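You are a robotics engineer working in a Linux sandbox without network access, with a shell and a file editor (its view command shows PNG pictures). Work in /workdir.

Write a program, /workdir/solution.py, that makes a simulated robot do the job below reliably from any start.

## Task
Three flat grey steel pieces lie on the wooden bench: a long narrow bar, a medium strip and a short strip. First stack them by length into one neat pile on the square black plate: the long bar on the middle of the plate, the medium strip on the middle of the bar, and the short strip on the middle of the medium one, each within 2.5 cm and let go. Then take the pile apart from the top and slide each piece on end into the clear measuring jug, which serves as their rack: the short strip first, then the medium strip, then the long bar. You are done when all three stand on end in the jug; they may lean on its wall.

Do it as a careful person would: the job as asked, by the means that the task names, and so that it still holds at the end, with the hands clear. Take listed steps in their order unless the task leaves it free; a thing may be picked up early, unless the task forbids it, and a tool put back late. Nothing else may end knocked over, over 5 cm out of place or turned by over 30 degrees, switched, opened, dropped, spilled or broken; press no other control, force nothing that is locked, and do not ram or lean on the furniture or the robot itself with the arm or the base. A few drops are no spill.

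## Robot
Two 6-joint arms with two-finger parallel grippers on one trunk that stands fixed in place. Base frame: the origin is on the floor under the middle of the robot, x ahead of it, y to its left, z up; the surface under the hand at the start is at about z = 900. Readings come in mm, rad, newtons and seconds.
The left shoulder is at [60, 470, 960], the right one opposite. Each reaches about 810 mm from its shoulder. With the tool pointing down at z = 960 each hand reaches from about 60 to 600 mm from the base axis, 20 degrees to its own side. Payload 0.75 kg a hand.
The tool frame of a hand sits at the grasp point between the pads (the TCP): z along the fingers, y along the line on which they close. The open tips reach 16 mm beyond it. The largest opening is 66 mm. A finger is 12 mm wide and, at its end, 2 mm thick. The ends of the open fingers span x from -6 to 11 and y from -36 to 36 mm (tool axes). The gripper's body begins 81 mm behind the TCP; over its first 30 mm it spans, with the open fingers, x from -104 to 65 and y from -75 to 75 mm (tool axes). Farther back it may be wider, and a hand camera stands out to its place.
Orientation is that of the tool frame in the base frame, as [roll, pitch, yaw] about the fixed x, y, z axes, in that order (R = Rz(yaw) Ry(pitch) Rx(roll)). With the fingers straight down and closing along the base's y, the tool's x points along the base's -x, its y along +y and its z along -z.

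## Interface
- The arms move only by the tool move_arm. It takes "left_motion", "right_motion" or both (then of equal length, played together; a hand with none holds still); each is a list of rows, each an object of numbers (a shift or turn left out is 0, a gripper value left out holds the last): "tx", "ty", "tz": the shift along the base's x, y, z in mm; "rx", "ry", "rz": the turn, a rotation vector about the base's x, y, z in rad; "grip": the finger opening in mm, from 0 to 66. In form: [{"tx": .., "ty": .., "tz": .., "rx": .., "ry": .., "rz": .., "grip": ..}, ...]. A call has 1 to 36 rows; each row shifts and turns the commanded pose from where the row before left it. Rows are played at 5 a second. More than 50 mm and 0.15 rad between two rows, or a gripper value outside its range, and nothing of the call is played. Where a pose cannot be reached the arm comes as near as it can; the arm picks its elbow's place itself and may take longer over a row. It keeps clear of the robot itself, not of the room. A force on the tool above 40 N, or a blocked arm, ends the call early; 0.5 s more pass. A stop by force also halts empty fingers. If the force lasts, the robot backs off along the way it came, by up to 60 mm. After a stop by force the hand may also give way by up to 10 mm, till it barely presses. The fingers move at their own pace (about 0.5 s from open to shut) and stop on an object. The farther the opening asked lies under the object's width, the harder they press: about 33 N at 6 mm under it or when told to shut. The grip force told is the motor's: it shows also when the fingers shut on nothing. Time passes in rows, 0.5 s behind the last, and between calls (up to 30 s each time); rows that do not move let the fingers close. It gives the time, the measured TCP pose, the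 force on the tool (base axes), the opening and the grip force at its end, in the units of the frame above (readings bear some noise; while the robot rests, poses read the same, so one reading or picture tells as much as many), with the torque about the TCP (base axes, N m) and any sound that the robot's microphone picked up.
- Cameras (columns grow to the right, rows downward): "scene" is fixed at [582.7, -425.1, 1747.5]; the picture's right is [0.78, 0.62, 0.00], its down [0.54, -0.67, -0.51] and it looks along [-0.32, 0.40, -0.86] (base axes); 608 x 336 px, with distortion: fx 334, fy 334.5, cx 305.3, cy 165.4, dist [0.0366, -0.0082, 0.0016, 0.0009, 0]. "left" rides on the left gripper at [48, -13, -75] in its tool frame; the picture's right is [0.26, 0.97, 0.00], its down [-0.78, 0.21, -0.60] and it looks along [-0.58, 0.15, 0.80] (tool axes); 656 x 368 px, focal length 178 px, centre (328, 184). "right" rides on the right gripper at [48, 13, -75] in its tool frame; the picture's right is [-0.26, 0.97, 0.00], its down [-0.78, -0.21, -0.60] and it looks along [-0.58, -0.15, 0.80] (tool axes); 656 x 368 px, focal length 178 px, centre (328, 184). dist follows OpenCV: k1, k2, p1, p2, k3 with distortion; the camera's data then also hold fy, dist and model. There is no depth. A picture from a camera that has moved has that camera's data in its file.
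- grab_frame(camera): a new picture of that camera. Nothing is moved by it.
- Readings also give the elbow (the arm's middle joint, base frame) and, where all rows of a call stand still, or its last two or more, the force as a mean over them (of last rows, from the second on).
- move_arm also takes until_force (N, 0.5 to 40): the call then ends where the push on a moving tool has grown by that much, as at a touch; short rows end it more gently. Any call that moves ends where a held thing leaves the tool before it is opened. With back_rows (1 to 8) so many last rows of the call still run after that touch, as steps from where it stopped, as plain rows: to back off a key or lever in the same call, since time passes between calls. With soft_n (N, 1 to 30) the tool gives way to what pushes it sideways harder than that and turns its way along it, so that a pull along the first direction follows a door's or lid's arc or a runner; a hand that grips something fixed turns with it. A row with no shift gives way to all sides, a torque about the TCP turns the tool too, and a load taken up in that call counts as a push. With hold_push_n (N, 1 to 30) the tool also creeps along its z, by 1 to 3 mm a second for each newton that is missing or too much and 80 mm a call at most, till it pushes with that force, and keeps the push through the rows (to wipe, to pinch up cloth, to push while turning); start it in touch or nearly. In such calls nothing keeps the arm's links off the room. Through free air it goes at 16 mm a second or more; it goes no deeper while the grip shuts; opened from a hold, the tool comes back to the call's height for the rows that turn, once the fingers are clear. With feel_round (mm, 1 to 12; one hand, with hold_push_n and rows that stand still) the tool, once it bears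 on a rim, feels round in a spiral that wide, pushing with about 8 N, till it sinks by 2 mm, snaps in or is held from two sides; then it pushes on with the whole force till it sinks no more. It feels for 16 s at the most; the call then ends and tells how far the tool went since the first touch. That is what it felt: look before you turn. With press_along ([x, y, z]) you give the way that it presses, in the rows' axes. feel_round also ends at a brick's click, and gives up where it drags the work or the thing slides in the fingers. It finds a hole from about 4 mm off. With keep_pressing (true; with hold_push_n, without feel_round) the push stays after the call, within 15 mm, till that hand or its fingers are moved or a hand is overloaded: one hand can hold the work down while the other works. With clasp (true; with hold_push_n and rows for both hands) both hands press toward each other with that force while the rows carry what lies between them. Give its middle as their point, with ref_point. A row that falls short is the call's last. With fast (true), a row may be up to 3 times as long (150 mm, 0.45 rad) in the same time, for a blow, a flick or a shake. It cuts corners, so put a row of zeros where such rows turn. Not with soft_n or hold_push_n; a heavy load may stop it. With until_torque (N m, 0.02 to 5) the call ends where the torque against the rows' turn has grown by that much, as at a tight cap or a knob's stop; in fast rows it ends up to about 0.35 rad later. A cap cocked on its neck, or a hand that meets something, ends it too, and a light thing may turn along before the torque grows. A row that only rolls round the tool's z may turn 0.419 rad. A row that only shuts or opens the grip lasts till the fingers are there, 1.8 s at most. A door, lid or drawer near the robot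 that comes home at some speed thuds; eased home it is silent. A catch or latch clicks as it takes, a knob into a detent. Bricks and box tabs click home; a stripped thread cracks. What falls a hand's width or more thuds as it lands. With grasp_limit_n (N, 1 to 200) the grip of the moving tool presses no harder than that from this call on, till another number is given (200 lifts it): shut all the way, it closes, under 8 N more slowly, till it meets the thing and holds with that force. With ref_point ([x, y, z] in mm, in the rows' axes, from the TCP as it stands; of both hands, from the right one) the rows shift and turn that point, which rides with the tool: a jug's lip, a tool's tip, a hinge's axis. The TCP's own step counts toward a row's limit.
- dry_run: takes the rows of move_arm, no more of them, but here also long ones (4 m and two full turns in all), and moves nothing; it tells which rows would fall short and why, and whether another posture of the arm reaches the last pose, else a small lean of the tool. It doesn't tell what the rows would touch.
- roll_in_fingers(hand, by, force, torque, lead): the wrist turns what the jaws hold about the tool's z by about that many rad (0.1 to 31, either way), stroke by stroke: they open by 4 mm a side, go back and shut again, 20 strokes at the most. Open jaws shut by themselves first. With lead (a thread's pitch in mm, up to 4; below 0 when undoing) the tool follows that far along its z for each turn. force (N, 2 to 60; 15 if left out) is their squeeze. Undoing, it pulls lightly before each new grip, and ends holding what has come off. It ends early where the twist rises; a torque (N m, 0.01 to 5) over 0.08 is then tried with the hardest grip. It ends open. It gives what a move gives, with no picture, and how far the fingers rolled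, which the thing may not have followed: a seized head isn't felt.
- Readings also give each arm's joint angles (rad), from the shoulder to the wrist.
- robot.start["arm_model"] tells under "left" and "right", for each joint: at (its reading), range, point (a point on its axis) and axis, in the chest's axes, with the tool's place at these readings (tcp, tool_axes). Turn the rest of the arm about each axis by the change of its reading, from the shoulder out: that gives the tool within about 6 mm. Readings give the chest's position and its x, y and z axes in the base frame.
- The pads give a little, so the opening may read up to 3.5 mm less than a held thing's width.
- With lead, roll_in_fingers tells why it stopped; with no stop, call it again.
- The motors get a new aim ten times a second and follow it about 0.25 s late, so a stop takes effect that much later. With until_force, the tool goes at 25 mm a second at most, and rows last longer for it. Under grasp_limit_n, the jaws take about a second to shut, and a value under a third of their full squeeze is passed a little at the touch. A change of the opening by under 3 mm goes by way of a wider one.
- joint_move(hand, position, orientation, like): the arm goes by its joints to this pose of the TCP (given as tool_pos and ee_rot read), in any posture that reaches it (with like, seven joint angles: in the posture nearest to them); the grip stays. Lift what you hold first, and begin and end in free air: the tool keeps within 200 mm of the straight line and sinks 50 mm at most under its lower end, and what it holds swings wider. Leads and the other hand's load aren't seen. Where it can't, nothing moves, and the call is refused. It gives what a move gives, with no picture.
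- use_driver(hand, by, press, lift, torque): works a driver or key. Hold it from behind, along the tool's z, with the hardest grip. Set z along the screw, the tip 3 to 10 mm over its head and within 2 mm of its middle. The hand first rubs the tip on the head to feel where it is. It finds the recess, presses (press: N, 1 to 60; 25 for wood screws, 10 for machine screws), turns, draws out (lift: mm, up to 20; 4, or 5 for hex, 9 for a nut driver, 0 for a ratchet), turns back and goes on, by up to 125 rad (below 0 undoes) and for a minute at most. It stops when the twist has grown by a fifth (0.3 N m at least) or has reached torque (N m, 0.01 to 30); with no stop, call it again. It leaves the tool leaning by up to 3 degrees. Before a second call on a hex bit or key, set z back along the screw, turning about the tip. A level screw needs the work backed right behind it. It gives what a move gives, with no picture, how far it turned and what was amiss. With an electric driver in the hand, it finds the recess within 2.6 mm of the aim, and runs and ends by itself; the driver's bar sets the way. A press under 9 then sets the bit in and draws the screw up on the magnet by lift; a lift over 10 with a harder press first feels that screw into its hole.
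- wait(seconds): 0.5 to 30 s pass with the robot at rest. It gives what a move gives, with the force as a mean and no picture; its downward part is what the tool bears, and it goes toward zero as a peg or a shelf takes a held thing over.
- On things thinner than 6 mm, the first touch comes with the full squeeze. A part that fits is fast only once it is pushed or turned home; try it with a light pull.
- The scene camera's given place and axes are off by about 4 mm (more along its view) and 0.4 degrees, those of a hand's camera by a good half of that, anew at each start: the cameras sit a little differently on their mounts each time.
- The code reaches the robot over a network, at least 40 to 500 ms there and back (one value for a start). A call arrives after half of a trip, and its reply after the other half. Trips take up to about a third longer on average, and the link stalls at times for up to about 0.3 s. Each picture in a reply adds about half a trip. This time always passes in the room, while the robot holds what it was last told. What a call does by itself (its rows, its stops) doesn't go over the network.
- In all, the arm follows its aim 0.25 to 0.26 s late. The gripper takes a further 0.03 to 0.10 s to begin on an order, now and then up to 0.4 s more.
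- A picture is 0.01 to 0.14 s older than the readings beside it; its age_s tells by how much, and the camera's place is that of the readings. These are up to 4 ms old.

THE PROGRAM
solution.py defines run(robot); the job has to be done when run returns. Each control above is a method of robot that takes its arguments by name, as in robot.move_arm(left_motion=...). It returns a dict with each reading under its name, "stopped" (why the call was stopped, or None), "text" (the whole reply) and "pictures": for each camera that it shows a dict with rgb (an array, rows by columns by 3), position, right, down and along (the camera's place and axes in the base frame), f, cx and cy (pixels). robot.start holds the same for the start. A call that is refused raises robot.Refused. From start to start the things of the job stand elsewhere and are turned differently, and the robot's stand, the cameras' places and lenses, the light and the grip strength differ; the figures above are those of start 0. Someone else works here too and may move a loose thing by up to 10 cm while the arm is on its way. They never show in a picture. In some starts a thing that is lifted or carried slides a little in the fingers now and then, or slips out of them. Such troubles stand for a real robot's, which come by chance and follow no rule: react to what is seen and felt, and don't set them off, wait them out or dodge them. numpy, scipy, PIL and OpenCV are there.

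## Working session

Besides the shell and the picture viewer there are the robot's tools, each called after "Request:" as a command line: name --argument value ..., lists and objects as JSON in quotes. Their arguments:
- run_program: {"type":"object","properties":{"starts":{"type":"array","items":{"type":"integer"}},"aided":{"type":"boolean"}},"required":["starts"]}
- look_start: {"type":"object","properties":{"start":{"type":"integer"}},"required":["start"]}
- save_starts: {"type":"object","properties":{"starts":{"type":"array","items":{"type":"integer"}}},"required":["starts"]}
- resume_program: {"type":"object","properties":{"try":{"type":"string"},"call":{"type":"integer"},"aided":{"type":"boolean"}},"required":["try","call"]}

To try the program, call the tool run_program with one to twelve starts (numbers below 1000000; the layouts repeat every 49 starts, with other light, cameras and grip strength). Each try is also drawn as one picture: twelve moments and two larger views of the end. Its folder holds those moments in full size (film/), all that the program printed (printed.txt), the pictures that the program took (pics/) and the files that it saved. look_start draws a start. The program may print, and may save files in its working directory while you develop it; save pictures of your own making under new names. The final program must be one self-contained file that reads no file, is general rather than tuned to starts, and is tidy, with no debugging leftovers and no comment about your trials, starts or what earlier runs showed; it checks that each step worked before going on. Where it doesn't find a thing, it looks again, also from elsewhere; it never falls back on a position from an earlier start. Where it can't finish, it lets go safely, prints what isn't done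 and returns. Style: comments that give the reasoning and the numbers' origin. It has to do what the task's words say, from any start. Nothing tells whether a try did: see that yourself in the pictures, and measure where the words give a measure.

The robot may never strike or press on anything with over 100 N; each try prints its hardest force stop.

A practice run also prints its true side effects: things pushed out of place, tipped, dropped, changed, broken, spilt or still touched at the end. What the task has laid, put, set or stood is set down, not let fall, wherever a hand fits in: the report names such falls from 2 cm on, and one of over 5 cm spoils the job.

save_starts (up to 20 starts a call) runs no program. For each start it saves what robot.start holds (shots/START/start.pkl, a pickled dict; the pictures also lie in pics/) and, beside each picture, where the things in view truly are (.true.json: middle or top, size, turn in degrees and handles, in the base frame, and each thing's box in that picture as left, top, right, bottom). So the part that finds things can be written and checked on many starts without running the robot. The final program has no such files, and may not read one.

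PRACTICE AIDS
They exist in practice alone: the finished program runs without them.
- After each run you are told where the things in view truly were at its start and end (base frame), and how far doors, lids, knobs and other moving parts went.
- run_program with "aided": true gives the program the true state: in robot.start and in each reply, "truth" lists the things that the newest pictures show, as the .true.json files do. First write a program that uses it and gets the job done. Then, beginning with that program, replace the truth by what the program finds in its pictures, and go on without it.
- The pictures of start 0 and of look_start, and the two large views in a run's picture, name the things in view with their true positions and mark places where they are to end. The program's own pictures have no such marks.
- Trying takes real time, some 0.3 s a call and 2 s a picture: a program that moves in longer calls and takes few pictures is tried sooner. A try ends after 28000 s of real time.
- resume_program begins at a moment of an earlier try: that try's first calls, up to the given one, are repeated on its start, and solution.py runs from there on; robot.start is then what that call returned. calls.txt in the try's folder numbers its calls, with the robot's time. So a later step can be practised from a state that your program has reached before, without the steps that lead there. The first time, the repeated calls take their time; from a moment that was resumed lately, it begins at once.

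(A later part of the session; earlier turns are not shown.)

```bash
cd /workdir; cat src/p3.py
```

```text
# ---------------------------------------------------------------------------------- planning

# Costs are counted so that LIMIT is what cannot be done, and a second handling costs RELAY.
LIMIT, RELAY = 100.0, 40.0
TILTS = np.arange(-20, 46, 5) * DEG
HOVER = 45.0  # how far back along the fingers the hand stops for a last look
# On a pile the fingertips stay this far above a piece below that they could pinch as well.
SPARE = 2.5
# How far from its end a piece is pinched to let it swivel. More is safer against slipping, but the
# fingers then go deeper into the jug, and the weight has less leverage.
INSET = {SHORT: 20.0, MEDIUM: 28.0, BAR: 55.0}
PROPPED = 0.65  # the share of its weight that is on that pinch while the far end still rests
HANG = 15 * DEG  # how far short of the vertical the pads' friction leaves a piece that hangs
# Where a piece's foot and the pinch on it go, from the jug's axis away from the hand. Down the middle
# the fingers have most room, and at this lean each piece settles against the far wall. The foot of
# the next one slides down its face, swivelling in the fingers, so that they come to lean like books.
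# A hand that has to tilt far needs the pinch farther on, or its fingers would meet the near rim.
FOOT, PINCHES = -12.0, (8.0, 18.0, 28.0)
# The gripper's rail, the housing ahead of it, and the camera behind.
HAND_BODY = np.concatenate([block((-25, 25), (-75, 75), (-81, -115), (2, 7, 2)),
                            block((-104, -60), (-25, 25), (-81, -135), (2, 3, 2)),
                            block((42, 65), (-30, 30), (-68, -111), (2, 3, 2))])
CAMERA_EDGE = block((65, 65), (-30, 30), (-68, -68), (1, 3, 1))  # the body's lowest part under a tilt


def over(value, easy, limit):
    """A cost that is 0 up to `easy` and reaches LIMIT at `limit`."""
    return LIMIT * np.maximum((value - easy) / (limit - easy), 0) ** 2


def outside(*beyond):
    """The signed distance to a box, from how far a point lies beyond it in each direction."""
    return np.sqrt(sum(np.maximum(b, 0) ** 2 for b in beyond)) + np.minimum(np.maximum.reduce(beyond), 0)


def finger_points(opening):
    """Points along the fingers' outer edges."""
    z = np.arange(16, -66, -9.0)
    x0, x1, _, y = (np.interp(-z, -FINGER[:, 0], FINGER[:, k]) for k in range(1, 5))
    return np.concatenate([np.stack([x, side * (opening / 2 + y), z], -1) for x in (x0, x1) for side in (-1, 1)])


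def backed_off(T, distance):
    return shifted(T, -np.asarray(distance)[..., None] * T[..., :3, 2])


def pinch(place, height, flip, tilt, offset):
    """The pose that pinches a piece `offset` ahead of its middle with the fingertips at `height`."""
    yaw = place[..., 2] + flip
    T = hand_pose(place * [1, 1, 0] + heading(yaw) * np.asarray(offset)[..., None], yaw, tilt, Held.TIPS)
    return shifted(T, UP * (height - tip_height(T))[..., None])


class Planner:
    """Chooses grips, places and ways by what they cost in reach and in room around the jug."""

    def __init__(self, world, pictures):
        self.world = world
        self.lenses = {source: Picture(source, data) for source, data in pictures.items()}
        self.random = np.random.default_rng(0)
        self.bare = None  # where the bench is free, in squares of 10 mm
        self.vain_grips, self.past_drags = [], []  # poses from which a second try promises little

    # -- single poses

    def jug_distance(self, points, hollow=False):
        """How far points are from the jug; with `hollow`, points that belong inside it or over it."""
        world = self.world
        top = max(JUG_RIM, world.jug_content)
        if JUG not in world.lying:  # not found yet: keep above its height
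            return outside(points[..., 2] - top, 200 - points[..., 0])
        x, y, z = np.moveaxis(points - world.frame(JUG)[:3, 3], -1, 0)
        radius = np.hypot(x, y)
        wall = radius - jug_radius(np.minimum(z, JUG_RIM))
        if hollow:  # fingers that come to rest on the rim just end the way down a little early
            distance = outside(-wall - WALL, z - JUG_RIM)
            return np.maximum(distance, distance / 2)
        distance = outside(wall, z - top)
        aside = np.abs(wrap(BEARINGS[:, None] - BEARINGS[world.handle_bearings()])).min(1)
        index = np.round(np.arctan2(y, x) / BEARINGS[1]).astype(int)
        for half_turns, reach, low, high in ((0, HANDLE_REACH, 930, 1041), (1, SPOUT_REACH, 1025, JUG_RIM)):
            k = (index + half_turns * len(BEARINGS) // 2) % len(BEARINGS)
            out = radius * np.cos(aside)[k]
            distance = np.minimum(distance, outside(np.maximum(out - reach, RIM_RADIUS - out),
                                                    radius * np.sin(aside)[k] - 12, np.maximum(z - high, low - z)))
        return distance

    def room(self, side, T, opening, held=None, hollow=False):
        """The least distance of the hand, its load and the arm from the jug."""
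        arm = self.world.arms[side]
        points = finger_points(opening)
        if held:
            points = np.concatenate([points, carry(held.frame, body(held.name, (9, 2, 1)))])
        wrist, elbow = arm.wrist(T)[..., None, :], arm.elbow(arm.joints(T))[..., None, :]
        links = np.concatenate([wrist + np.linspace(0, 1, 9)[:, None] * (elbow - wrist),
                                wrist + np.array([[35.0], [70.0]]) * T[..., None, :3, 2],
                                elbow + np.array([[0.15], [0.3], [0.45]]) * (arm.shoulder - elbow)], -2)
        return np.minimum.reduce([self.jug_distance(carry(T, points), hollow).min(-1),
                                  self.jug_distance(carry(T, HAND_BODY)).min(-1),
                                  self.jug_distance(links).min(-1) - 38])  # the links' radius

    def strain(self, side, T):
        """The cost of coming near a joint's stop, a straight wrist or a straight elbow.

        With the elbow bent by under 45 degrees, friction alone reads as nearly the 40 N that stop a move.
        """
        arm = self.world.arms[side]
        _, rise, elbow, roll, bend, spin = np.moveaxis(self.world.joints(side, T), -1, 0) / DEG
        to_wrist = arm.wrist(T) - arm.shoulder
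        return (over(rise, 18, 10.5) + over(elbow, 52, 20) + over(elbow, 28, 21) + over(elbow, 135, 155)
                + over(length(to_wrist), arm.upper + arm.fore - 5, arm.upper + arm.fore + 15)
                + over(length(to_wrist[..., :2]), 150, 80) + over(bend, 28, 12) + over(bend, 114, 125)
                + over(np.abs(roll), 110, 160) + over(np.abs(spin), 120, 168))

    def overload(self, side, T, load):
        """The cost of a load that the shoulder can barely lift there, or only lower."""
        return 25 * np.maximum(self.world.arms[side].burden(T, load) - LIFTS + 0.5, 0)

    def cost(self, side, T, opening, held=None, hollow=False, room=28.0):
        cost = np.array(self.strain(side, T))
        near = cost < 4 * LIMIT  # the rest is out of the question anyway
        cost[near] += over(self.room(side, T[near], opening, held, hollow), room, -5 if hollow else 2)
        lowest = carry(T[near], CAMERA_EDGE)
        cost[near] += over((lowest[..., 2] - self.world.ground(lowest)).min(-1), 5, -5)
        if held:  # the pads hold 0.09 N m or more, which is the bar's weight 18 mm off them
            cost += over(length((T[..., :3, :3] @ (held.frame[:3, 3] - Held.TIPS))[..., :2]), 14, 40)
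            cost += self.overload(side, T, WEIGHT[held.name])
        return cost

    def hovering(self, side, T, opening, held=None):
        """The cost of poses that the hand comes to along its fingers."""
        return np.maximum(self.cost(side, T, opening, held), self.cost(side, backed_off(T, HOVER), opening, held))

    # -- grips and places

    def tip_level(self, name):
        """The height that the fingertips go down to beside a piece."""
        under = self.world.lying[name][0]
        return under if under < BENCH + 0.5 else under + SPARE

    def finger_room(self, name, T):
        """How much free space lies beside a piece where the fingers come down, on either side."""
        along, side, gap = grid([-14, 0, 12], [1, -1], np.arange(1, 25))
        yaw = yaw_and_tilt(T)[0]
        points = carry(pose(turn(2, yaw), carry(T, Held.TIPS[None])[..., 0, :]),
                       np.stack([along, side * (SIZE[name][1] / 2 + gap), 0 * gap], -1))
        points = points.reshape(yaw.shape + (3, 2, 24, 3))
        edges = self.world.height_at(name, points[..., 1:2, :, :1, :]) - SIZE[name][2]
        return np.cumprod((self.world.ground(points, [name]) < edges + SPARE + 0.5).all(-3), -1).sum(-1)

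    def flush(self, name, T):
        """Whether fingers that reach below a piece could also pinch another one under it."""
        edges = block((-8, 8), (-SIZE[name][1] / 2, SIZE[name][1] / 2), (0, 0))
        edges = carry(pose(turn(2, yaw_and_tilt(T)[0]), carry(T, Held.TIPS[None])[0]), edges)
        return (self.world.ground(edges, [name, PLATE], margin=5) > BENCH).any()

    def grips(self, side, name, places, height, offset):
        """The poses and costs of pinching a piece at `places`: by place, by side and by tilt."""
        T = pinch(np.asarray(places)[..., None, None, :], height, np.array([[0], [np.pi]]), TILTS, offset)
        cost = self.hovering(side, T, min(SIZE[name][1] + 16, OPEN))
        if offset:  # it is to be stood up from there
            share, tilt = grid([0.9, 0.3, -0.4], np.array([10, 35, 60]) * DEG)
            tops = self.arc(T[..., :1, :, :], SIZE[name][0] - INSET[name], share, tilt, np.ones(1))[..., 0, :, :]
            top = self.cost(side, tops, SIZE[name][1]) + 3 * self.overload(side, tops, WEIGHT[name]) + 8 * (0.9 - share)
            cost = np.maximum(cost, top.min(-1, keepdims=True))
        cost += self.overload(side, T, WEIGHT[name] * (PROPPED if offset else 1))
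        # Nearly upright fingers hold best, and the camera sees most.
        return T, cost + ((TILTS - 10 * DEG) / (8 * DEG)) ** 2

    def picks(self, side, name, offset):
        """Like grips, for a piece as it lies among its neighbours. If it leans on one, the hand leans with it."""
        place, frame = self.world.place(name), self.world.frame(name)
        T, cost = self.grips(side, name, place, self.tip_level(name), offset)
        T = frame @ np.linalg.inv(pose(turn(2, place[2]), frame[:3, 3])) @ T
        cost = np.maximum(cost, self.hovering(side, T, min(SIZE[name][1] + 16, OPEN)))
        cost += sum(RELAY * (length((T - vain)[..., :3, 3]) < 20) for vain in self.vain_grips)
        return T, cost + over(self.finger_room(name, T).min(-1), 17, 5)

    def end_offset(self, name):
        return INSET[name] - SIZE[name][0] / 2

    def crowding(self, name, places, but=()):
        """The cost of laying a piece at `places` for how near it comes to other things."""
        points = carry(pose(turn(2, places[..., 2]), places * [1, 1, 0] + UP * (BENCH + 35)), body(name, (12, 3, 1)))
        cost = over(self.jug_distance(points).min(-1), 25, 3)
        for other in self.world.flat_things([name, *but]):
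            cost = cost + over(self.world.gap(other, points).min(-1), 26, 5)
        return cost

    def pile_height(self, name):
        """The height of a piece's underside in the finished pile."""
        return BENCH + SIZE[PLATE][2] + sum(SIZE[n][2] for n in PIECES[:PIECES.index(name)])

    def map_bench(self, picture):
        """Note where the bench is free but for the job's flat things, by a scene picture."""
        points = np.stack(np.meshgrid(np.arange(80) * 10, np.arange(-60, 61) * 10, BENCH, indexing="ij"), -1)[:, :, 0]
        pixels = picture.pixels(self.world.camera(picture), points)
        wood = (picture.grey(sample(picture.rgb, pixels)) < 0.5) & (sample(picture.blind(None, [], 0), pixels) < 0.2)
        self.bare = wood | (self.world.ground(points, margin=14) > BENCH)

    def bare_share(self, points):
        """The share of the points (..., k, 3) that lie on free bench."""
        x, y = np.round(points[..., 0] / 10).astype(int), np.round(points[..., 1] / 10).astype(int) + 60
        return self.bare[np.clip(x, 0, 79), np.clip(y, 0, 120)].mean(-1)

    def footprint(self, name, places, grown):
        return carry(pose(turn(2, places[..., 2]), places * [1, 1, 0]), body(name, (9, 3, 1), grown))

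    def free_spots(self, name, near):
        """Places on bare wood, amid the things, where a piece can lie; the nearest first."""
        spots = np.stack(grid(np.arange(FRONT + 40, 621, 28), np.arange(-400, 441, 30), np.arange(6) * 30 * DEG), -1)
        spots = spots[(self.crowding(name, spots) < 1) & (self.bare_share(self.footprint(name, spots, 12.0)) > 0.93)]
        if not len(spots):
            raise Stuck(f"there is no room to lay the {name} down")
        return spots[np.argsort(length(spots[:, :2] - near[:2]))[:700]]

    def laying(self, side, held, spots):
        """How a piece in the hand is laid on the spots, either way round.

        Returns the poses that hold it flat there, those that stand it on its foot first, and the costs.
        """
        spots = spots[:, None] + np.array([[0], [np.pi]]) * UP
        if not held.hangs:
            flat = pinch(spots, BENCH, 0.0, held.swing + np.pi / 2, -held.ahead)
            return flat, None, self.hovering(side, flat, OPEN, held)
        flat = pinch(spots[..., None, :], BENCH, 0.0, TILTS, -held.ahead)
        cost = self.hovering(side, flat, OPEN) + np.abs(TILTS - 15 * DEG) * 10
        flat = np.take_along_axis(flat, cost.argmin(-1)[..., None, None, None], -3)[..., 0, :, :]
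        feet = spots * [1, 1, 0] + heading(spots[..., 2]) * SIZE[held.name][0] / 2 + UP * (BENCH + 2)
        upright = hand_pose(feet, spots[..., 2], held.swing + HANG, held.foot)
        standing = self.cost(side, shifted(upright, 30 * UP), SIZE[held.name][1], held)
        return flat, upright, cost.min(-1) + standing + over(feet[..., 0], FRONT + 35, FRONT + 20)

    def drags(self, name):
        """Ways to drag a piece: the points pressed on, their shifts, and the places reached."""
        place = self.world.place(name)
        # Pressed off its middle, a piece goes straight only along its length.
        kinds = [(0, eighth) for eighth in range(8)] + [(end, eighth) for end in (-0.3, 0.3) for eighth in (0, 4)]
        offset, eighth, distance = np.array([(*kind, distance) for kind in kinds for distance in (40, 80, 120)]).T
        shifts = heading(place[2] + eighth * np.pi / 4) * distance[:, None]
        return place * [1, 1, 0] + heading(place[2]) * SIZE[name][0] * offset[:, None], shifts, place + shifts

    def dragging(self, side, name):
        """The first poses and the costs of the drags, with shut fingers: by drag, by yaw and by tilt."""
        world, place = self.world, self.world.place(name)
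        points, shifts, ends = self.drags(name)
        yaws = world.arms[side].bearing(place) + np.arange(-3, 4)[:, None] * 30 * DEG
        tilts = np.arange(-20, 21, 10) * DEG  # flatter fingers slide over the steel
< truncated lines 251-274 >
...en(spots), np.concatenate([spots, self.drags(name)[2]])
        swings = np.array([10, 30]) * DEG
        middles, ends, hanging = {}, {}, {}
        for side in self.world.arms:
            middles[side] = self.grips(side, name, places, BENCH, 0.0)[1].min(-2)
            ends[side] = self.grips(side, name, places, BENCH, end)[1].min((-2, -1))
            hanging[side] = np.array([self.laying(side, Held(name, s, -end, 0.0), spots)[2].min(-1) for s in swings])
        # A place may also serve as the start of further moves. A piece held by its middle keeps the
        # hand's tilt; one held by its end does not, but standing it up is as much trouble again.
        ahead = onward(places) + np.zeros(len(places))
        for side in 2 * list(self.world.arms):
            by_tilt = (middles[side] + ahead[:, None])[:count].min(0)
            ahead = np.minimum.reduce([ahead, RELAY + (middles[side] + by_tilt).min(-1),
                                       2 * RELAY + ends[side] + (hanging[side] + ahead[:count]).min()])
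        ahead, dragged = ahead[:count] + np.abs(wrap(spots[:, 2] - place[2], np.pi)) * 2, ahead[count:]
        choices, far = [], length((spots - place)[:, :2]) / 40
        for side in self.world.arms:
            by_tilt = (middles[side][:count] + (ahead + far)[:, None]).min(0)
            by_swing = (hanging[side] + ahead + far).min(-1)
            by_drag = self.dragging(side, name)[1].min((-2, -1)) + dragged
            swing = swings[by_swing.argmin()]
            choices += [((self.picks(side, name, 0.0)[1] + by_tilt).min(), side, "middle", by_tilt),
                        (self.picks(side, name, end)[1].min() + RELAY + by_swing.min(), side, "end", swing),
                        (by_drag.min() + RELAY, side, "drag", by_drag.argmin())]
        return *min(choices, key=lambda choice: choice[0]), spots, ahead

    def piling(self, side, name, place):
        """The cost of putting a piece on the pile, by the tilt of the hand."""
        return self.grips(side, name, place, self.pile_height(name), 0.0)[1].min(-2)

    def pile_yaw(self):
        """The pile's direction that makes building it and taking it apart cheapest."""
        world = self.world
        places = np.stack(grid(*world.place(PLATE)[:2, None], np.arange(0, 180, 6) * DEG), -1)
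        total = self.crowding(BAR, places, [PLATE])
        racking = {side: self.rack_yaw(side)[0] for side in world.arms}
        for name in PIECES:
            height = self.pile_height(name)
            pick = {side: self.picks(side, name, 0.0)[1].min(-2) for side in world.arms}
            put = {side: self.piling(side, name, places) for side in world.arms}
            any_put = np.minimum.reduce([cost.min(-1) for cost in put.values()])
            relayed = RELAY + min(min(cost.min() for cost in pick.values()), LIMIT) + any_put
            total += np.minimum.reduce([(pick[side] + put[side]).min(-1) for side in world.arms] + [relayed])
            for side in world.arms:
                end = self.grips(side, name, places, height + SPARE, self.end_offset(name))[1].min((-2, -1))
                racking[side] = racking[side] + np.minimum(end, RELAY + any_put)
        return places[np.argmin(total + np.minimum.reduce(list(racking.values()))), 2]

    # -- standing a piece up and into the jug

    @staticmethod
    def arc(grip, reach, share, tilt, part=np.arange(1, 13) / 12):
        """Poses that raise a pinched end until the piece hangs, while the hand tilts to `tilt`.

        With `share` 1 the hand swings about the far end, `reach` away; with less, that end
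        slides along. The last sixth of the way lifts it off.
        """
        yaw, first = yaw_and_tilt(grip[..., None, :, :])
        angle = np.minimum(part * 1.2, 1) * 65 * DEG
        height = reach * np.sin(angle) + np.maximum(part * 6 - 5, 0) * (reach * (1 - np.sin(65 * DEG)) + 22)
        ahead = np.asarray(share)[..., None] * reach * (1 - np.cos(angle))
        points = carry(grip, Held.TIPS[None]) + heading(yaw) * ahead[..., None] + UP * height[:, None]
        return hand_pose(points, yaw, first + (np.asarray(tilt)[..., None] - first) * part, Held.TIPS)

    def lift(self, side, name, grip, swing):
        """The best arc from a grip, which comes as near to the swing wanted as there is room for."""
        tilts = np.r_[np.linspace(yaw_and_tilt(grip)[1], swing + HANG, 4), np.array([10, 35, 60]) * DEG]
        share, tilt = grid([0.9, 0.6, 0.3, 0, -0.4], tilts)
        arcs = self.arc(grip, SIZE[name][0] - INSET[name], share, tilt)
        overload = self.overload(side, arcs, WEIGHT[name] * np.where(np.arange(12) < 9, PROPPED, 1))
        cost = (self.cost(side, arcs, SIZE[name][1]).mean(-1) + 3 * overload[:, 2:].max(-1) + 8 * (0.9 - share)
                + np.maximum(6 * (swing + HANG - tilt), 60 * (tilt - swing - HANG)))
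        return arcs[np.argmin(cost)]

    def retilt(self, side, T, held, tilt):
        """A pose near T, as high or higher, in which the hand can take on this tilt with its load."""
        *shift, turned = grid([-220, -130, -60, 0, 60], [-120, -60, 0, 60, 120], [0, 40, 90],
                              np.arange(-3, 4) * 20 * DEG)
        tips, shift = carry(T, Held.TIPS[None]), np.stack(shift, -1)
        poses = hand_pose(tips + shift @ turn(2, self.world.arms[side].bearing(tips[0])).T,
                          yaw_and_tilt(T)[0] + turned, tilt, Held.TIPS)
        cost = self.cost(side, poses, SIZE[held.name][1], held, room=40) + self.astray(poses, held)
        return poses[np.argmin(cost + length(shift) / 10 + np.abs(turned) * 10)]

    def in_jug(self, held, yaw, height, entry_lean, pinched, foot=FOOT):
        """Poses that have a hanging piece's foot at these heights on its way into the jug."""
        lean = (pinched - foot) / (SIZE[held.name][0] - INSET[held.name])
        part = np.clip((np.asarray(height) - JUG_FLOOR) / (JUG_RIM + 25 - JUG_FLOOR), 0, 1)
        points = self.world.frame(JUG)[:3, 3] + heading(yaw) * foot + UP * np.asarray(height)[..., None]
        return hand_pose(points, yaw, held.swing - lean - (entry_lean - lean) * part, held.foot)

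    def slide_in(self, side, held, yaw):
        """The cost of sliding a hanging piece into the jug, the lean at which it enters, and where its pinch goes.

        Far from the shoulder the hand cannot get high enough over the jug, so the foot goes first.
        """
        entries, pinches = grid(np.arange(0, -41, -10) * DEG, PINCHES)
        T = self.in_jug(held, np.asarray(yaw)[..., None, None], np.linspace(JUG_FLOOR, JUG_RIM + 30, 5),
                        entries[:, None], pinches[:, None])
        cost = self.cost(side, T, SIZE[held.name][1] + 6, held, hollow=True, room=12).max(-1)
        cost += (pinches - PINCHES[0]) / 4 - entries * 25
        return cost.min(-1), entries[np.argmin(cost, -1)], pinches[np.argmin(cost, -1)]

    def best_swing(self, side, name, yaw):
        """The swing at which a piece goes into the jug best, and the cost of that."""
        swings = np.arange(20, 70, 7) * DEG
        cost = np.array([self.slide_in(side, Held(name, swing, -self.end_offset(name), 0.0), yaw)[0] + swing * 20
                         for swing in swings])
        return cost.min(0), swings[np.argmin(cost, 0)]

    def rack_yaw(self, side):
        """The cost of racking all three with this arm, and the hand's heading for it."""
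        yaws = self.world.arms[side].bearing(self.world.place(JUG)) + np.arange(-4, 5) * 12 * DEG
        cost = sum(self.best_swing(side, name, yaws)[0] for name in PIECES) + np.abs(np.arange(-4, 5))
        return cost.min(), yaws[np.argmin(cost)]

    # -- viewpoints and ways

    def floor_room(self, T, held):
        """How high the fingertips and their load are over the flat things."""
        load = [carry(held.frame, body(held.name, (3, 2, 1)))] if held else []
        points = carry(T, np.concatenate([FINGERTIP[2:4], *load]))
        return (points[..., 2] - self.world.ground(points, margin=45)).min(-1)

    @staticmethod
    def astray(T, held):
        """The cost of leaving the bench's middle, for the robot's mast or for the clutter at the back."""
        if not held:
            return over(length(T[..., :2, 3]), 240, 130)
        points = carry(T @ held.frame, body(held.name, (3, 1, 1)))
        return over(points[..., 1, 0], 320, 120) + over(points[..., 0].max(-1), 660, 860)

    def home(self, side):
        """A pose out of the other arm's way, in which this arm hides little from the scene camera."""
        world, scene = self.world, self.lenses["scene"]
        points = np.array([[x, 560 if side == "left" else -560, 1180] for x in (300, 230, 380, 460)], float)
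        poses = hand_pose(points, world.arms[side].bearing(points), (points[:, 0] - 210) / 8 * DEG)
        pixels = scene.pixels(scene.told, WORKTOP)
        return min(poses, key=lambda T: sample(scene.blind(scene.told, world.arm_shapes(side, T), 4), pixels).sum())

    def lookouts(self, name):
        """Arms and poses from which the hands' cameras search a thing's whereabouts, the most telling first."""
        world = self.world
        x0, x1, y0, y1 = world.whereabouts(name)
        places = [x0, y0, 0] + self.random.beta([2, 2, 1], [2, 2, 1], (400, 3)) * [x1 - x0, y1 - y0, np.pi]
        places = places[self.jug_distance(places * [1, 1, 0] + UP * (BENCH + 20)) > 0] if JUG in world.lying else places
        points = self.footprint(PLATE if name == JUG else name, places, 6.0)[:, ::2] + UP * BENCH
        heights = [1130, 1210] if name == JUG else [1050, 1130, 1210]  # over a jug whose place is in doubt
        x, y, z, turned, tilt = grid(np.arange(200, 601, 80), np.arange(-540, 541, 90), heights,
                                     np.array([-35, 0, 35]) * DEG, np.array([-10, 10, 30]) * DEG)
        views, shown = [], []
        for side, arm in world.arms.items():
            lens, tips = self.lenses[side], np.stack([x, y, z], -1)
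            blind = lens.blind(arm.mount, lens.foreground(), 8)
            poses = hand_pose(tips, arm.bearing(tips) + turned, tilt)
            for T in poses[self.cost(side, poses, OPEN, room=60) + self.astray(poses, None) < 10]:
                camera = T @ arm.mount
                rays = camera[:3, 3] - points
                # Near and steep enough for some 3 mm a pixel, and not behind the jug's water.
                clear = ((rays ** 2).sum(-1) < 620 * rays[..., 2]) & (sample(blind, lens.pixels(camera, points)) < 0.2)
                if name != JUG:
                    clear &= length((points + rays * 50 / rays[..., 2:] - world.place(JUG))[..., :2]) > RIM_RADIUS
                views.append((side, T))
                shown.append(clear.all(-1))
        shown = np.array(shown)
        while shown.size and shown.sum(1).max() > 4:
            best = np.argmax(shown.sum(1))
            shown = shown[:, ~shown[best]]
            yield views[best]

    def viewpoint(self, side, point, held, opening, avoid=()):
        """A pose from which the hand's camera sees `point`, unlike the views in `avoid`."""
        arm = self.world.arms[side]
        # The fingers hide the picture's lower half, and a load its middle.
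        distance, aside, turned, tilt = grid([230, 280, 340, 420], np.array([-35, 35] if held else [-30, 0, 30]) * DEG,
                                             np.arange(-2, 3) * 22 * DEG, np.arange(-10, 51, 10) * DEG)
        sight = np.stack([-0.17 * np.cos(aside), np.sin(aside), np.cos(aside)], -1)
        T = hand_pose(point, arm.bearing(point) + turned, tilt, arm.mount[:3, 3] + sight * distance[:, None])
        cost = self.cost(side, T, opening, held, room=60) + over(self.floor_room(T, held), 50, 15)
        cost += self.astray(T, held) + distance / 40 + (np.abs(aside) + np.abs(turned)) * 4 + (tilt / (20 * DEG)) ** 2
        for other in avoid:
            cost += 40 * np.exp(-(length(T[:, :3, 3] - other[:3, 3]) / 150) ** 2)
        best = np.argmin(cost)
        return T[best] if cost[best] < LIMIT else None

    def route(self, side, start, goal, held, opening):
        """A smooth way from one pose to another, as closely spaced poses.

        It is a Bezier curve in radius, bearing and height about the shoulder, and in the hand's
        yaw and tilt. Its three inner points are found by trying ever smaller random changes.
        """
        arm = self.world.arms[side]

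        def polar(T):
            yaw, tilt = yaw_and_tilt(T)
            bearing = arm.bearing(T[:3, 3])
            return np.array([length((T[:3, 3] - arm.shoulder)[:2]), bearing, T[2, 3], wrap(yaw - bearing), tilt])

        ends = np.array([polar(start), polar(goal)])

        def curve(inner, count):
            t = np.linspace(0, 1, count)[:, None]
            weights = np.array([1, 4, 6, 4, 1]) * t ** np.arange(5) * (1 - t) ** np.arange(4, -1, -1)
            radius, bearing, z, spin, tilt = np.moveaxis(weights[:, 1:4] @ inner + weights[:, ::4] @ ends, -1, 0)
            points = arm.shoulder * [1, 1, 0] + heading(bearing) * radius[..., None] + UP * z[..., None]
            return hand_pose(points, bearing + spin, tilt)

        def trouble(T):
            return (self.cost(side, T, opening, held, room=60) + over(self.floor_room(T, held), 32, 2)
                    + self.astray(T, held))

        def price(inner):
            T = curve(inner, 24)
            steps, cost = strides(T), trouble(T)
            along = 1 + np.minimum(cost[..., 1:] + cost[..., :-1], 5000) / 12
            if not held:
                return (steps * along).sum(-1) + cost.max(-1)
            # A load is kept low, in case it slips, and is raised where the shoulder can do that.
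            along = along + np.maximum(T[..., 1:, 2, 3] - max(ends[:, 2]), 0) / 200
            raising = np.maximum(np.diff(arm.joints(T)[..., 1]), 0) * self.overload(side, T, WEIGHT[held.name])[..., 1:]
            return (steps * along + 300 * raising).sum(-1) + cost.max(-1)

        straight = ends[0] + np.array([[0.25], [0.5], [0.75]]) * (ends[1] - ends[0])
        best = straight
        if trouble(curve(straight, 24)).max() > 3 and apart(start, goal) > 30:
            size = np.array([90, 0.12, 90, 0.25, 0.25])
            higher, nearer, tilted = grid([0, 60, 150, 250, 380], [0, -100, -220, 120], [0, 0.35])
            tried = straight + np.stack([nearer, 0 * higher, higher, 0 * higher, tilted], -1)[:, None]
            for scale in (1, 0.8, 0.6, 0.45, 0.3, 0.2, 0.12):
                elite = tried[np.argsort(price(tried))[:4]]
                changes = self.random.normal(size=(80, 3, 5)) * (self.random.random((80, 3, 5)) < 0.5)
                tried = np.concatenate([elite, np.repeat(elite, 20, 0) + scale * size * changes])
            best = tried[np.argmin(price(tried))]
        way = curve(best, 401)
        cost = trouble(way[::5])
        if cost.max() > 1.3 * max(cost[0], cost[-1], LIMIT):
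            raise Stuck(f"the {side} arm has no free way")
        return way
```

```bash
cd /workdir; sed -n 1,380p src/p4.py
```

```text
# ------------------------------------------------------------------------------------ moving

FIRM = 200.0  # as a limit on the grip this means none
# Grips under which a piece swivels, yet which bear five times its weight.
LOOSE = {SHORT: 12.0, MEDIUM: 14.0, BAR: 15.0}


class Hand:
    """Moves one arm through true poses.

    Rows shift the arm's aim, and a joint follows only once the aim leads it by enough to overcome
    its friction; on turning back that costs up to 25 mm at the hand. So the rows add that lead, and
    each call starts from the pose that was read, which makes up for what the last one has missed.
    """

    def __init__(self, robot, planner, side):
        self.robot, self.planner, self.world, self.side = robot, planner, planner.world, side
        self.arm, self.width = self.world.arms[side], robot.start[side + "_gripper_width"]
        self.asked_width = self.width
        self.aim = self.angles + self.slack(self.angles)[1]
        self.home = planner.home(side)

    @property
    def pose(self):
        return self.world.true_pose(self.side, self.world.readings[self.side])

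    @property
    def held(self):
        return self.world.loads[self.side]

    @held.setter
    def held(self, held):
        self.world.loads[self.side] = held

    @property
    def angles(self):
        return self.arm.joints(self.world.readings[self.side])

    @property
    def excess(self):
        """By how much the load is more than the shoulder lifts, in N m."""
        return self.arm.burden(self.pose, WEIGHT[self.held.name] if self.held else 0.0) - LIFTS

    def slack(self, angles):
        """The lead that sets each joint moving, and the sag; both as the joint readings show them.

        The shoulder's grow with the reach and the load. The leads are taken a sixth short, so as not to overshoot.
        """
        reach = length((self.arm.wrist(self.arm.tool(angles)) - self.arm.shoulder)[:2]) / 600
        return (np.array([3.1, 3.5 + (22 if self.held else 18) * reach, 8.0, 3.0, 4.2, 3.4]) / 1000,
                np.array([0, (49 if self.held else 34) * reach, 0, 0, 0, 0]) / 1000)

    def call(self, rows, driven=0.0, **options):
        """Play rows, and return why they were stopped, if they were.

        `driven` is 1 or -1 for each joint that the rows end by turning that way.
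        """
        try:
            reply = self.robot.move_arm(**{self.side + "_motion": rows}, **options)
        except self.robot.Refused as refusal:
            raise Stuck(f"a move was refused: {refusal}")
        stopped = reply["stopped"]
        if stopped:  # give the fingers time to shut, if they have lost their load
            reply = self.robot.wait(seconds=1)
        self.world.readings = {side: arm.reading(reply) for side, arm in self.world.arms.items()}
        self.width = reply[self.side + "_gripper_width"]
        band, sag = self.slack(self.angles)
        lead = self.aim - self.angles - sag
        # A shoulder that cannot lift keeps its aim, or each call would raise that further.
        overtaxed = (np.arange(6) == 1) & (lead > band) & (self.excess > 0.1)
        lead = np.select([overtaxed, driven != 0], [lead, driven * band], np.clip(lead, -band, band))
        self.aim = self.angles + sag + (-band if stopped else lead)
        if self.held and not self.holds(self.held.name):
            name = self.held.name
            self.world.lose(name, (self.pose @ self.held.frame)[:3, 3])
            self.held = None
            raise Stuck(f"the {name} has slipped out of the fingers")
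        return stopped

    def holds(self, name):
        return -6 < self.width - SIZE[name][1] < 4  # the pads give by up to 3.5

    def grip(self, opening, force=FIRM):
        self.asked_width = float(min(opening, OPEN))
        for _ in range(3):
            if not self.call([{"grip": self.asked_width}], grasp_limit_n=force):
                return
        raise Stuck(f"the {self.side} hand's fingers keep being stopped")

    def advance(self, poses, **options):
        """Go through as many of the poses as fit into a call. Returns their number, or 0 on a stop."""
        angles, rows, count = self.angles, [], 0
        lead = self.aim - angles - self.slack(angles)[1]
        for goal in self.world.joints(self.side, np.asarray(poses)):
            if goal[2] < min(16 * DEG, angles[2] - DEG):
                raise Stuck(f"the {self.side} arm does not reach so far")
            band, sag = self.slack(goal)
            # The lead swings over gradually, so that a joint that all but rests is not shaken.
            lead = np.clip(lead + 6 * (goal - angles), -band, band)
            start, angles, self.aim = self.aim, goal, goal + sag + lead
            twist = twist_between(self.arm.tool(start), self.arm.tool(self.aim))
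            # A stretched arm turns its joints slowly, or their drag would read as a collision.
            pace = np.interp(goal[2] / DEG, [40, 55, 70], [0.022, 0.05, 0.2])
            parts = 1 + int(min(max(length(twist[:3]) / 45, length(twist[3:]) / 0.14,
                                    np.abs(self.aim - start)[:3].max() / pace), 11))
            rows += [dict(zip(("tx", "ty", "tz", "rx", "ry", "rz"), (twist / parts).tolist()))] * parts
            count += 1
            if len(rows) > 24:
                break
        stopped = self.call(rows, np.trunc(lead / band), **options)
        return 0 if stopped or apart(self.pose, poses[count - 1]) > 50 else count

    def play(self, poses):
        """Go through the poses. Friction alone can stop a stretched arm, so it takes six stops to give up."""
        poses, stops = np.asarray(poses), 0
        while len(poses):
            count = self.advance(poses)
            if not count:
                stops, count = stops + 1, np.argmin(apart(poses, self.pose))
            if stops == 6:
                raise Stuck(f"the {self.side} arm is blocked")
            poses = poses[count:]

    def follow(self, way, stride):
        """Go along closely spaced poses, at most `stride` a row, and slower at the ends."""
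        steps = strides(way)
        distance, rows = np.r_[0, np.cumsum(steps)], np.r_[0, np.cumsum(steps / stride)]
        part = np.linspace(0, 1, 2 + int(1.4 * rows[-1]))[1:]
        index = np.searchsorted(rows, rows[-1] * (part - 0.4 * np.sin(2 * np.pi * part) / (2 * np.pi)) - 1e-6)
        # The first and last 40 mm are calls of their own, since the tight spots lie there.
        for chunk in np.split(way[index], np.searchsorted(distance[index], [40, max(distance[-1] - 40, 40)])):
            if len(chunk):
                self.play(chunk)

    def slide(self, shift, stride=12.0):
        """Go in a straight line."""
        way = shifted(self.pose, np.linspace(0, 1, 60)[:, None] * shift)
        self.follow(way, stride)
        self.settle(way[-1], 8.0)

    def settle(self, goal, tolerance=2.0):
        for _ in range(8):
            if apart(self.pose, goal) < tolerance:
                break
            self.play([goal])

    def travel(self, goal):
        way = self.planner.route(self.side, self.pose, goal, self.held, self.width)
        room = self.planner.room(self.side, way[1::4], self.width, self.held)
        self.follow(way, np.repeat(np.clip(room / 2.5, 10, 24 if self.held else 36), 4))
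        self.settle(goal, 6.0)

    def back_off(self):
        """Draw back along the fingers. A load too far out is first slid in; 35 mm take off 1 N m."""
        if self.excess > 0:
            self.slide(5 * UP - heading(self.angles[0]) * (35 * self.excess + 4), 5.0)
        self.slide(-HOVER * self.pose[:3, 2])

    def park(self):
        if length((self.pose - self.home)[:3, 3]) > 60:
            self.travel(self.home)

    def lower(self, way, probe, beyond, push=3.5):
        """Lower the tool's point `probe` until something bears it, or to `beyond` under its goal.

        `way` gives the pose for each height over the goal. The force reading is mostly friction,
        so a touch is told by the hand staying `push` mm behind its aim, which presses with 2 N a mm.
        Returns the height of the touch over the goal, or None.
        """
        def height(T):
            return carry(T, probe[None])[0, 2] - carry(way(0.0), probe[None])[0, 2]

        now, lost = height(self.pose), 0.0
        while now > 0.6 - beyond:
            step = min(2.5 if lost else np.clip(now - 6, 2.5, 10.0), now + beyond)
            stopped = not self.advance([way(now - step)])
            gone, now = now - height(self.pose), height(self.pose)
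            lost = lost + step - gone if gone < 0.6 * step else 0.0
            # A touch that comes too early has to prove itself by more of a push.
            if step <= 2.5 and gone < 0.35 * step and lost > max(push, min(now, 11)):
                if not stopped:  # a stop has taken the push off already
                    self.call([{"tz": float(lost - 1)}])
                return now
        return None

    def descend(self, goal, beyond):
        """Like lower, along the fingers to the pose `goal`, and straight down past it."""
        def way(height):
            return backed_off(goal, height / -goal[2, 2]) if height > 0 else shifted(goal, UP * height)

        return self.lower(way, Held.TIPS, beyond)

    def picture(self):
        data = self.robot.grab_frame(camera=self.side)["pictures"][self.side]
        return Picture(self.side, data, self.width, self.held)

    def look(self, wanted=()):
        """Learn from a picture, and return which of the wanted things it shows."""
        picture = self.picture()
        if self.held and self.held.hangs:
            self.gauge(picture)
        return self.world.study(picture, wanted)

    def gauge(self, picture):
        """See how the load hangs, and return whether it shows. If not, it is taken to hang as before."""
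        gauged = self.world.gauge(picture, self.held)
        picture.held = self.held = gauged or self.held
        return gauged is not None


# ----------------------------------------------------------------------------------- the job

# The job is given up when a step takes so many handlings, or goes wrong so often running in the same way.
HANDLINGS, REPEATS = 40, 6
UNDER = {BAR: PLATE, MEDIUM: BAR, SHORT: MEDIUM}
ENTRY = JUG_RIM + 30 - JUG_FLOOR  # the height over the jug's floor at which a piece waits


class Job:
    """The steps of the job. Each acts on what was last seen, and raises Stuck if that proves wrong."""

    def __init__(self, robot):
        self.robot = robot
        self.world = World({side: Arm(side, robot.start) for side in ("left", "right")})
        self.world.readings = {side: arm.reading(robot.start) for side, arm in self.world.arms.items()}
        self.planner = Planner(self.world, robot.start["pictures"])
        self.hands = {side: Hand(robot, self.planner, side) for side in self.world.arms}
        self.pile_was_built, self.racked = False, []
        self.racking = None  # the arm that fills the jug, and its heading
        self.at_jug = None  # the piece that was last taken there
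        self.missed_at = np.zeros(3)
        self.handle_doubt = 8  # so many of the handle's 72 bearings may stay open

    def use(self, side):
        """The hand on that side, with the other one out of its way."""
        for hand in self.hands.values():
            if hand.side != side:
                hand.park()
        return self.hands.get(side)

    # -- looking

    def overview(self, wanted):
        picture = Picture("scene", self.robot.grab_frame(camera="scene")["pictures"]["scene"])
        seen = self.world.study(picture, wanted)
        if self.planner.bare is None:
            self.planner.map_bench(picture)
        return seen

    def inspect(self, side, point, wanted, views):
        """Look at a point with a hand's camera, from elsewhere than the `views` had so far."""
        hand = self.hands[side]
        view = self.planner.viewpoint(side, np.array([*point[:2], BENCH + 20]), hand.held, hand.width, views)
        if view is None:
            return set()
        views.append(view)
        self.use(side).travel(view)
        return hand.look(wanted)

    def take_stock(self):
        """Find all things that are not in the jug: by the scene camera, else by those of the hands."""
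        world, jug = self.world, self.world.place(JUG)
        self.use(None)
        world.doubt()
        # What is known goes from the bottom up. Of the rest the shortest goes first, for it could
        # pass for a longer one where it ends against something dark.
        wanted = [name for name in dict.fromkeys([*world.lying, PLATE, SHORT, MEDIUM, BAR, JUG])
                  if name not in self.racked]
        seen = self.overview(wanted)

        def missing():  # what lies under a piece that was seen needs no proof of its own
            return [name for name in wanted if name not in seen and name not in self.racked and not (
                name in world.flat_things() and seen.intersection(world.lying_on(name)))]

        def search(name):
            for side, view in self.planner.lookouts(name) if name in missing() else ():
                self.use(side).travel(view)
                seen.update(self.hands[side].look(missing()))
                if len(world.album) > 2:
                    seen.update(world.untangle(missing()))
                if name not in missing():
                    break

        for name in missing():
            if world.place(name).any():
                search(name)
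        # A piece that was lost over the jug and does not lie beside it is in it.
        name = self.at_jug
        if name in missing() and length((world.place(name) - [jug, world.place(JUG)])[:, :2]).min() < RIM_RADIUS + 20:
            self.racked.append(name)
            world.jug_content = max(world.jug_content, JUG_FLOOR + SIZE[name][0])
            world.lose(name)
        if self.pile_was_built and PLATE in missing():  # it has served its purpose
            wanted.remove(PLATE)
        for name in missing():
            world.lose(name)
        if missing():
            self.use(None)
            seen |= self.overview(missing())
        for name in missing():
            search(name)
        if missing():
            raise Stuck("not found: " + ", ".join(missing()))

    def survey(self):
        """Find the things, and let each hand see them, which shows how its arm errs."""
        self.take_stock()
        world = self.world
        for side in ("right", "left"):
            views, shoulder = [], world.arms[side].shoulder
            for name in sorted(world.flat_things(), key=lambda n: length((world.place(n) - shoulder)[:2])):
                if len(views) < 2:
                    self.inspect(side, world.place(name), [], views)
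        self.study_jug()
        return True

    def study_jug(self):
        """Look at the jug from several sides, until it is clear where its handle points."""
        world, views, seen = self.world, [], set()
        near, far = sorted(self.hands, key=lambda s: length((world.place(JUG) - world.arms[s].shoulder)[:2]))
        for side in (near, near, near, far, far):
            if world.handle_bearings().sum() <= self.handle_doubt:
                return
            seen |= self.inspect(side, world.place(JUG), [JUG], views)
            if len(views) > 1 and not seen:
                world.lose(JUG)
                raise Stuck("the jug does not stand where it seemed to")
        self.handle_doubt = world.handle_bearings().sum() + 4  # more looks would tell no more

    # -- picking up and setting down

    def approach(self, hand, plan, wanted):
        """Hover over the best of the poses from `plan` until a look no longer shifts it.

        Returns that pose, and which of the wanted things were seen.
        """
        goal, seen = None, set()
        for _ in range(5):
            poses, cost = plan()
            poses, cost = poses.reshape(-1, 4, 4), cost.ravel()
            change = 0 * cost if goal is None else apart(poses, goal)
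            best = np.argmin(cost + np.minimum(change / 3, 15))
            if cost[best] > 1.5 * LIMIT:
                break
            if goal is not None and change[best] < 12:
                hand.settle(backed_off(poses[best], HOVER), 3.0)
                return poses[best], seen
            goal = poses[best]
            hand.travel(backed_off(goal, HOVER))
            seen = hand.look(wanted)
            if wanted and not seen:
                seen = self.overview(wanted)
        raise Stuck(f"the {hand.side} hand cannot get to its place")

    def missed(self, name, how, *grips):
        """The error to raise when a piece is not as thought. It is looked for afresh, and the grips are shunned."""
        self.planner.vain_grips += grips
        self.at_jug, self.missed_at = None, self.world.place(name)
        self.world.lose(name, self.missed_at)
        return Stuck(f"the {name} {how}")

    def gone(self, name, seen):
        """Whether a piece has left its place. One that was found again where it was missed is just hard to see."""
        return name not in seen and length((self.world.place(name) - self.missed_at)[:2]) > 5

    def sound(self, hand, name, grip):
        """The height of a piece's underside at a grip.

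        The pictures give heights to 3 mm, too roughly for a pile, so the fingers feel its top.
        """
        world, tips = self.world, carry(grip, Held.TIPS[None])[0]
        spot = world.firm_point(name, tips)
        top, underside = world.height_at(name, spot), world.height_at(name, tips) - SIZE[name][2]
        goal = shifted(grip, [*(spot - tips)[:2], top - tip_height(grip)])
        if np.diff(self.planner.hovering(hand.side, np.array([grip, goal]), 6.0)) > RELAY:
            return underside  # that spot is too near the jug, or too far out
        hand.grip(6)
        touch = hand.descend(goal, 7.0)
```

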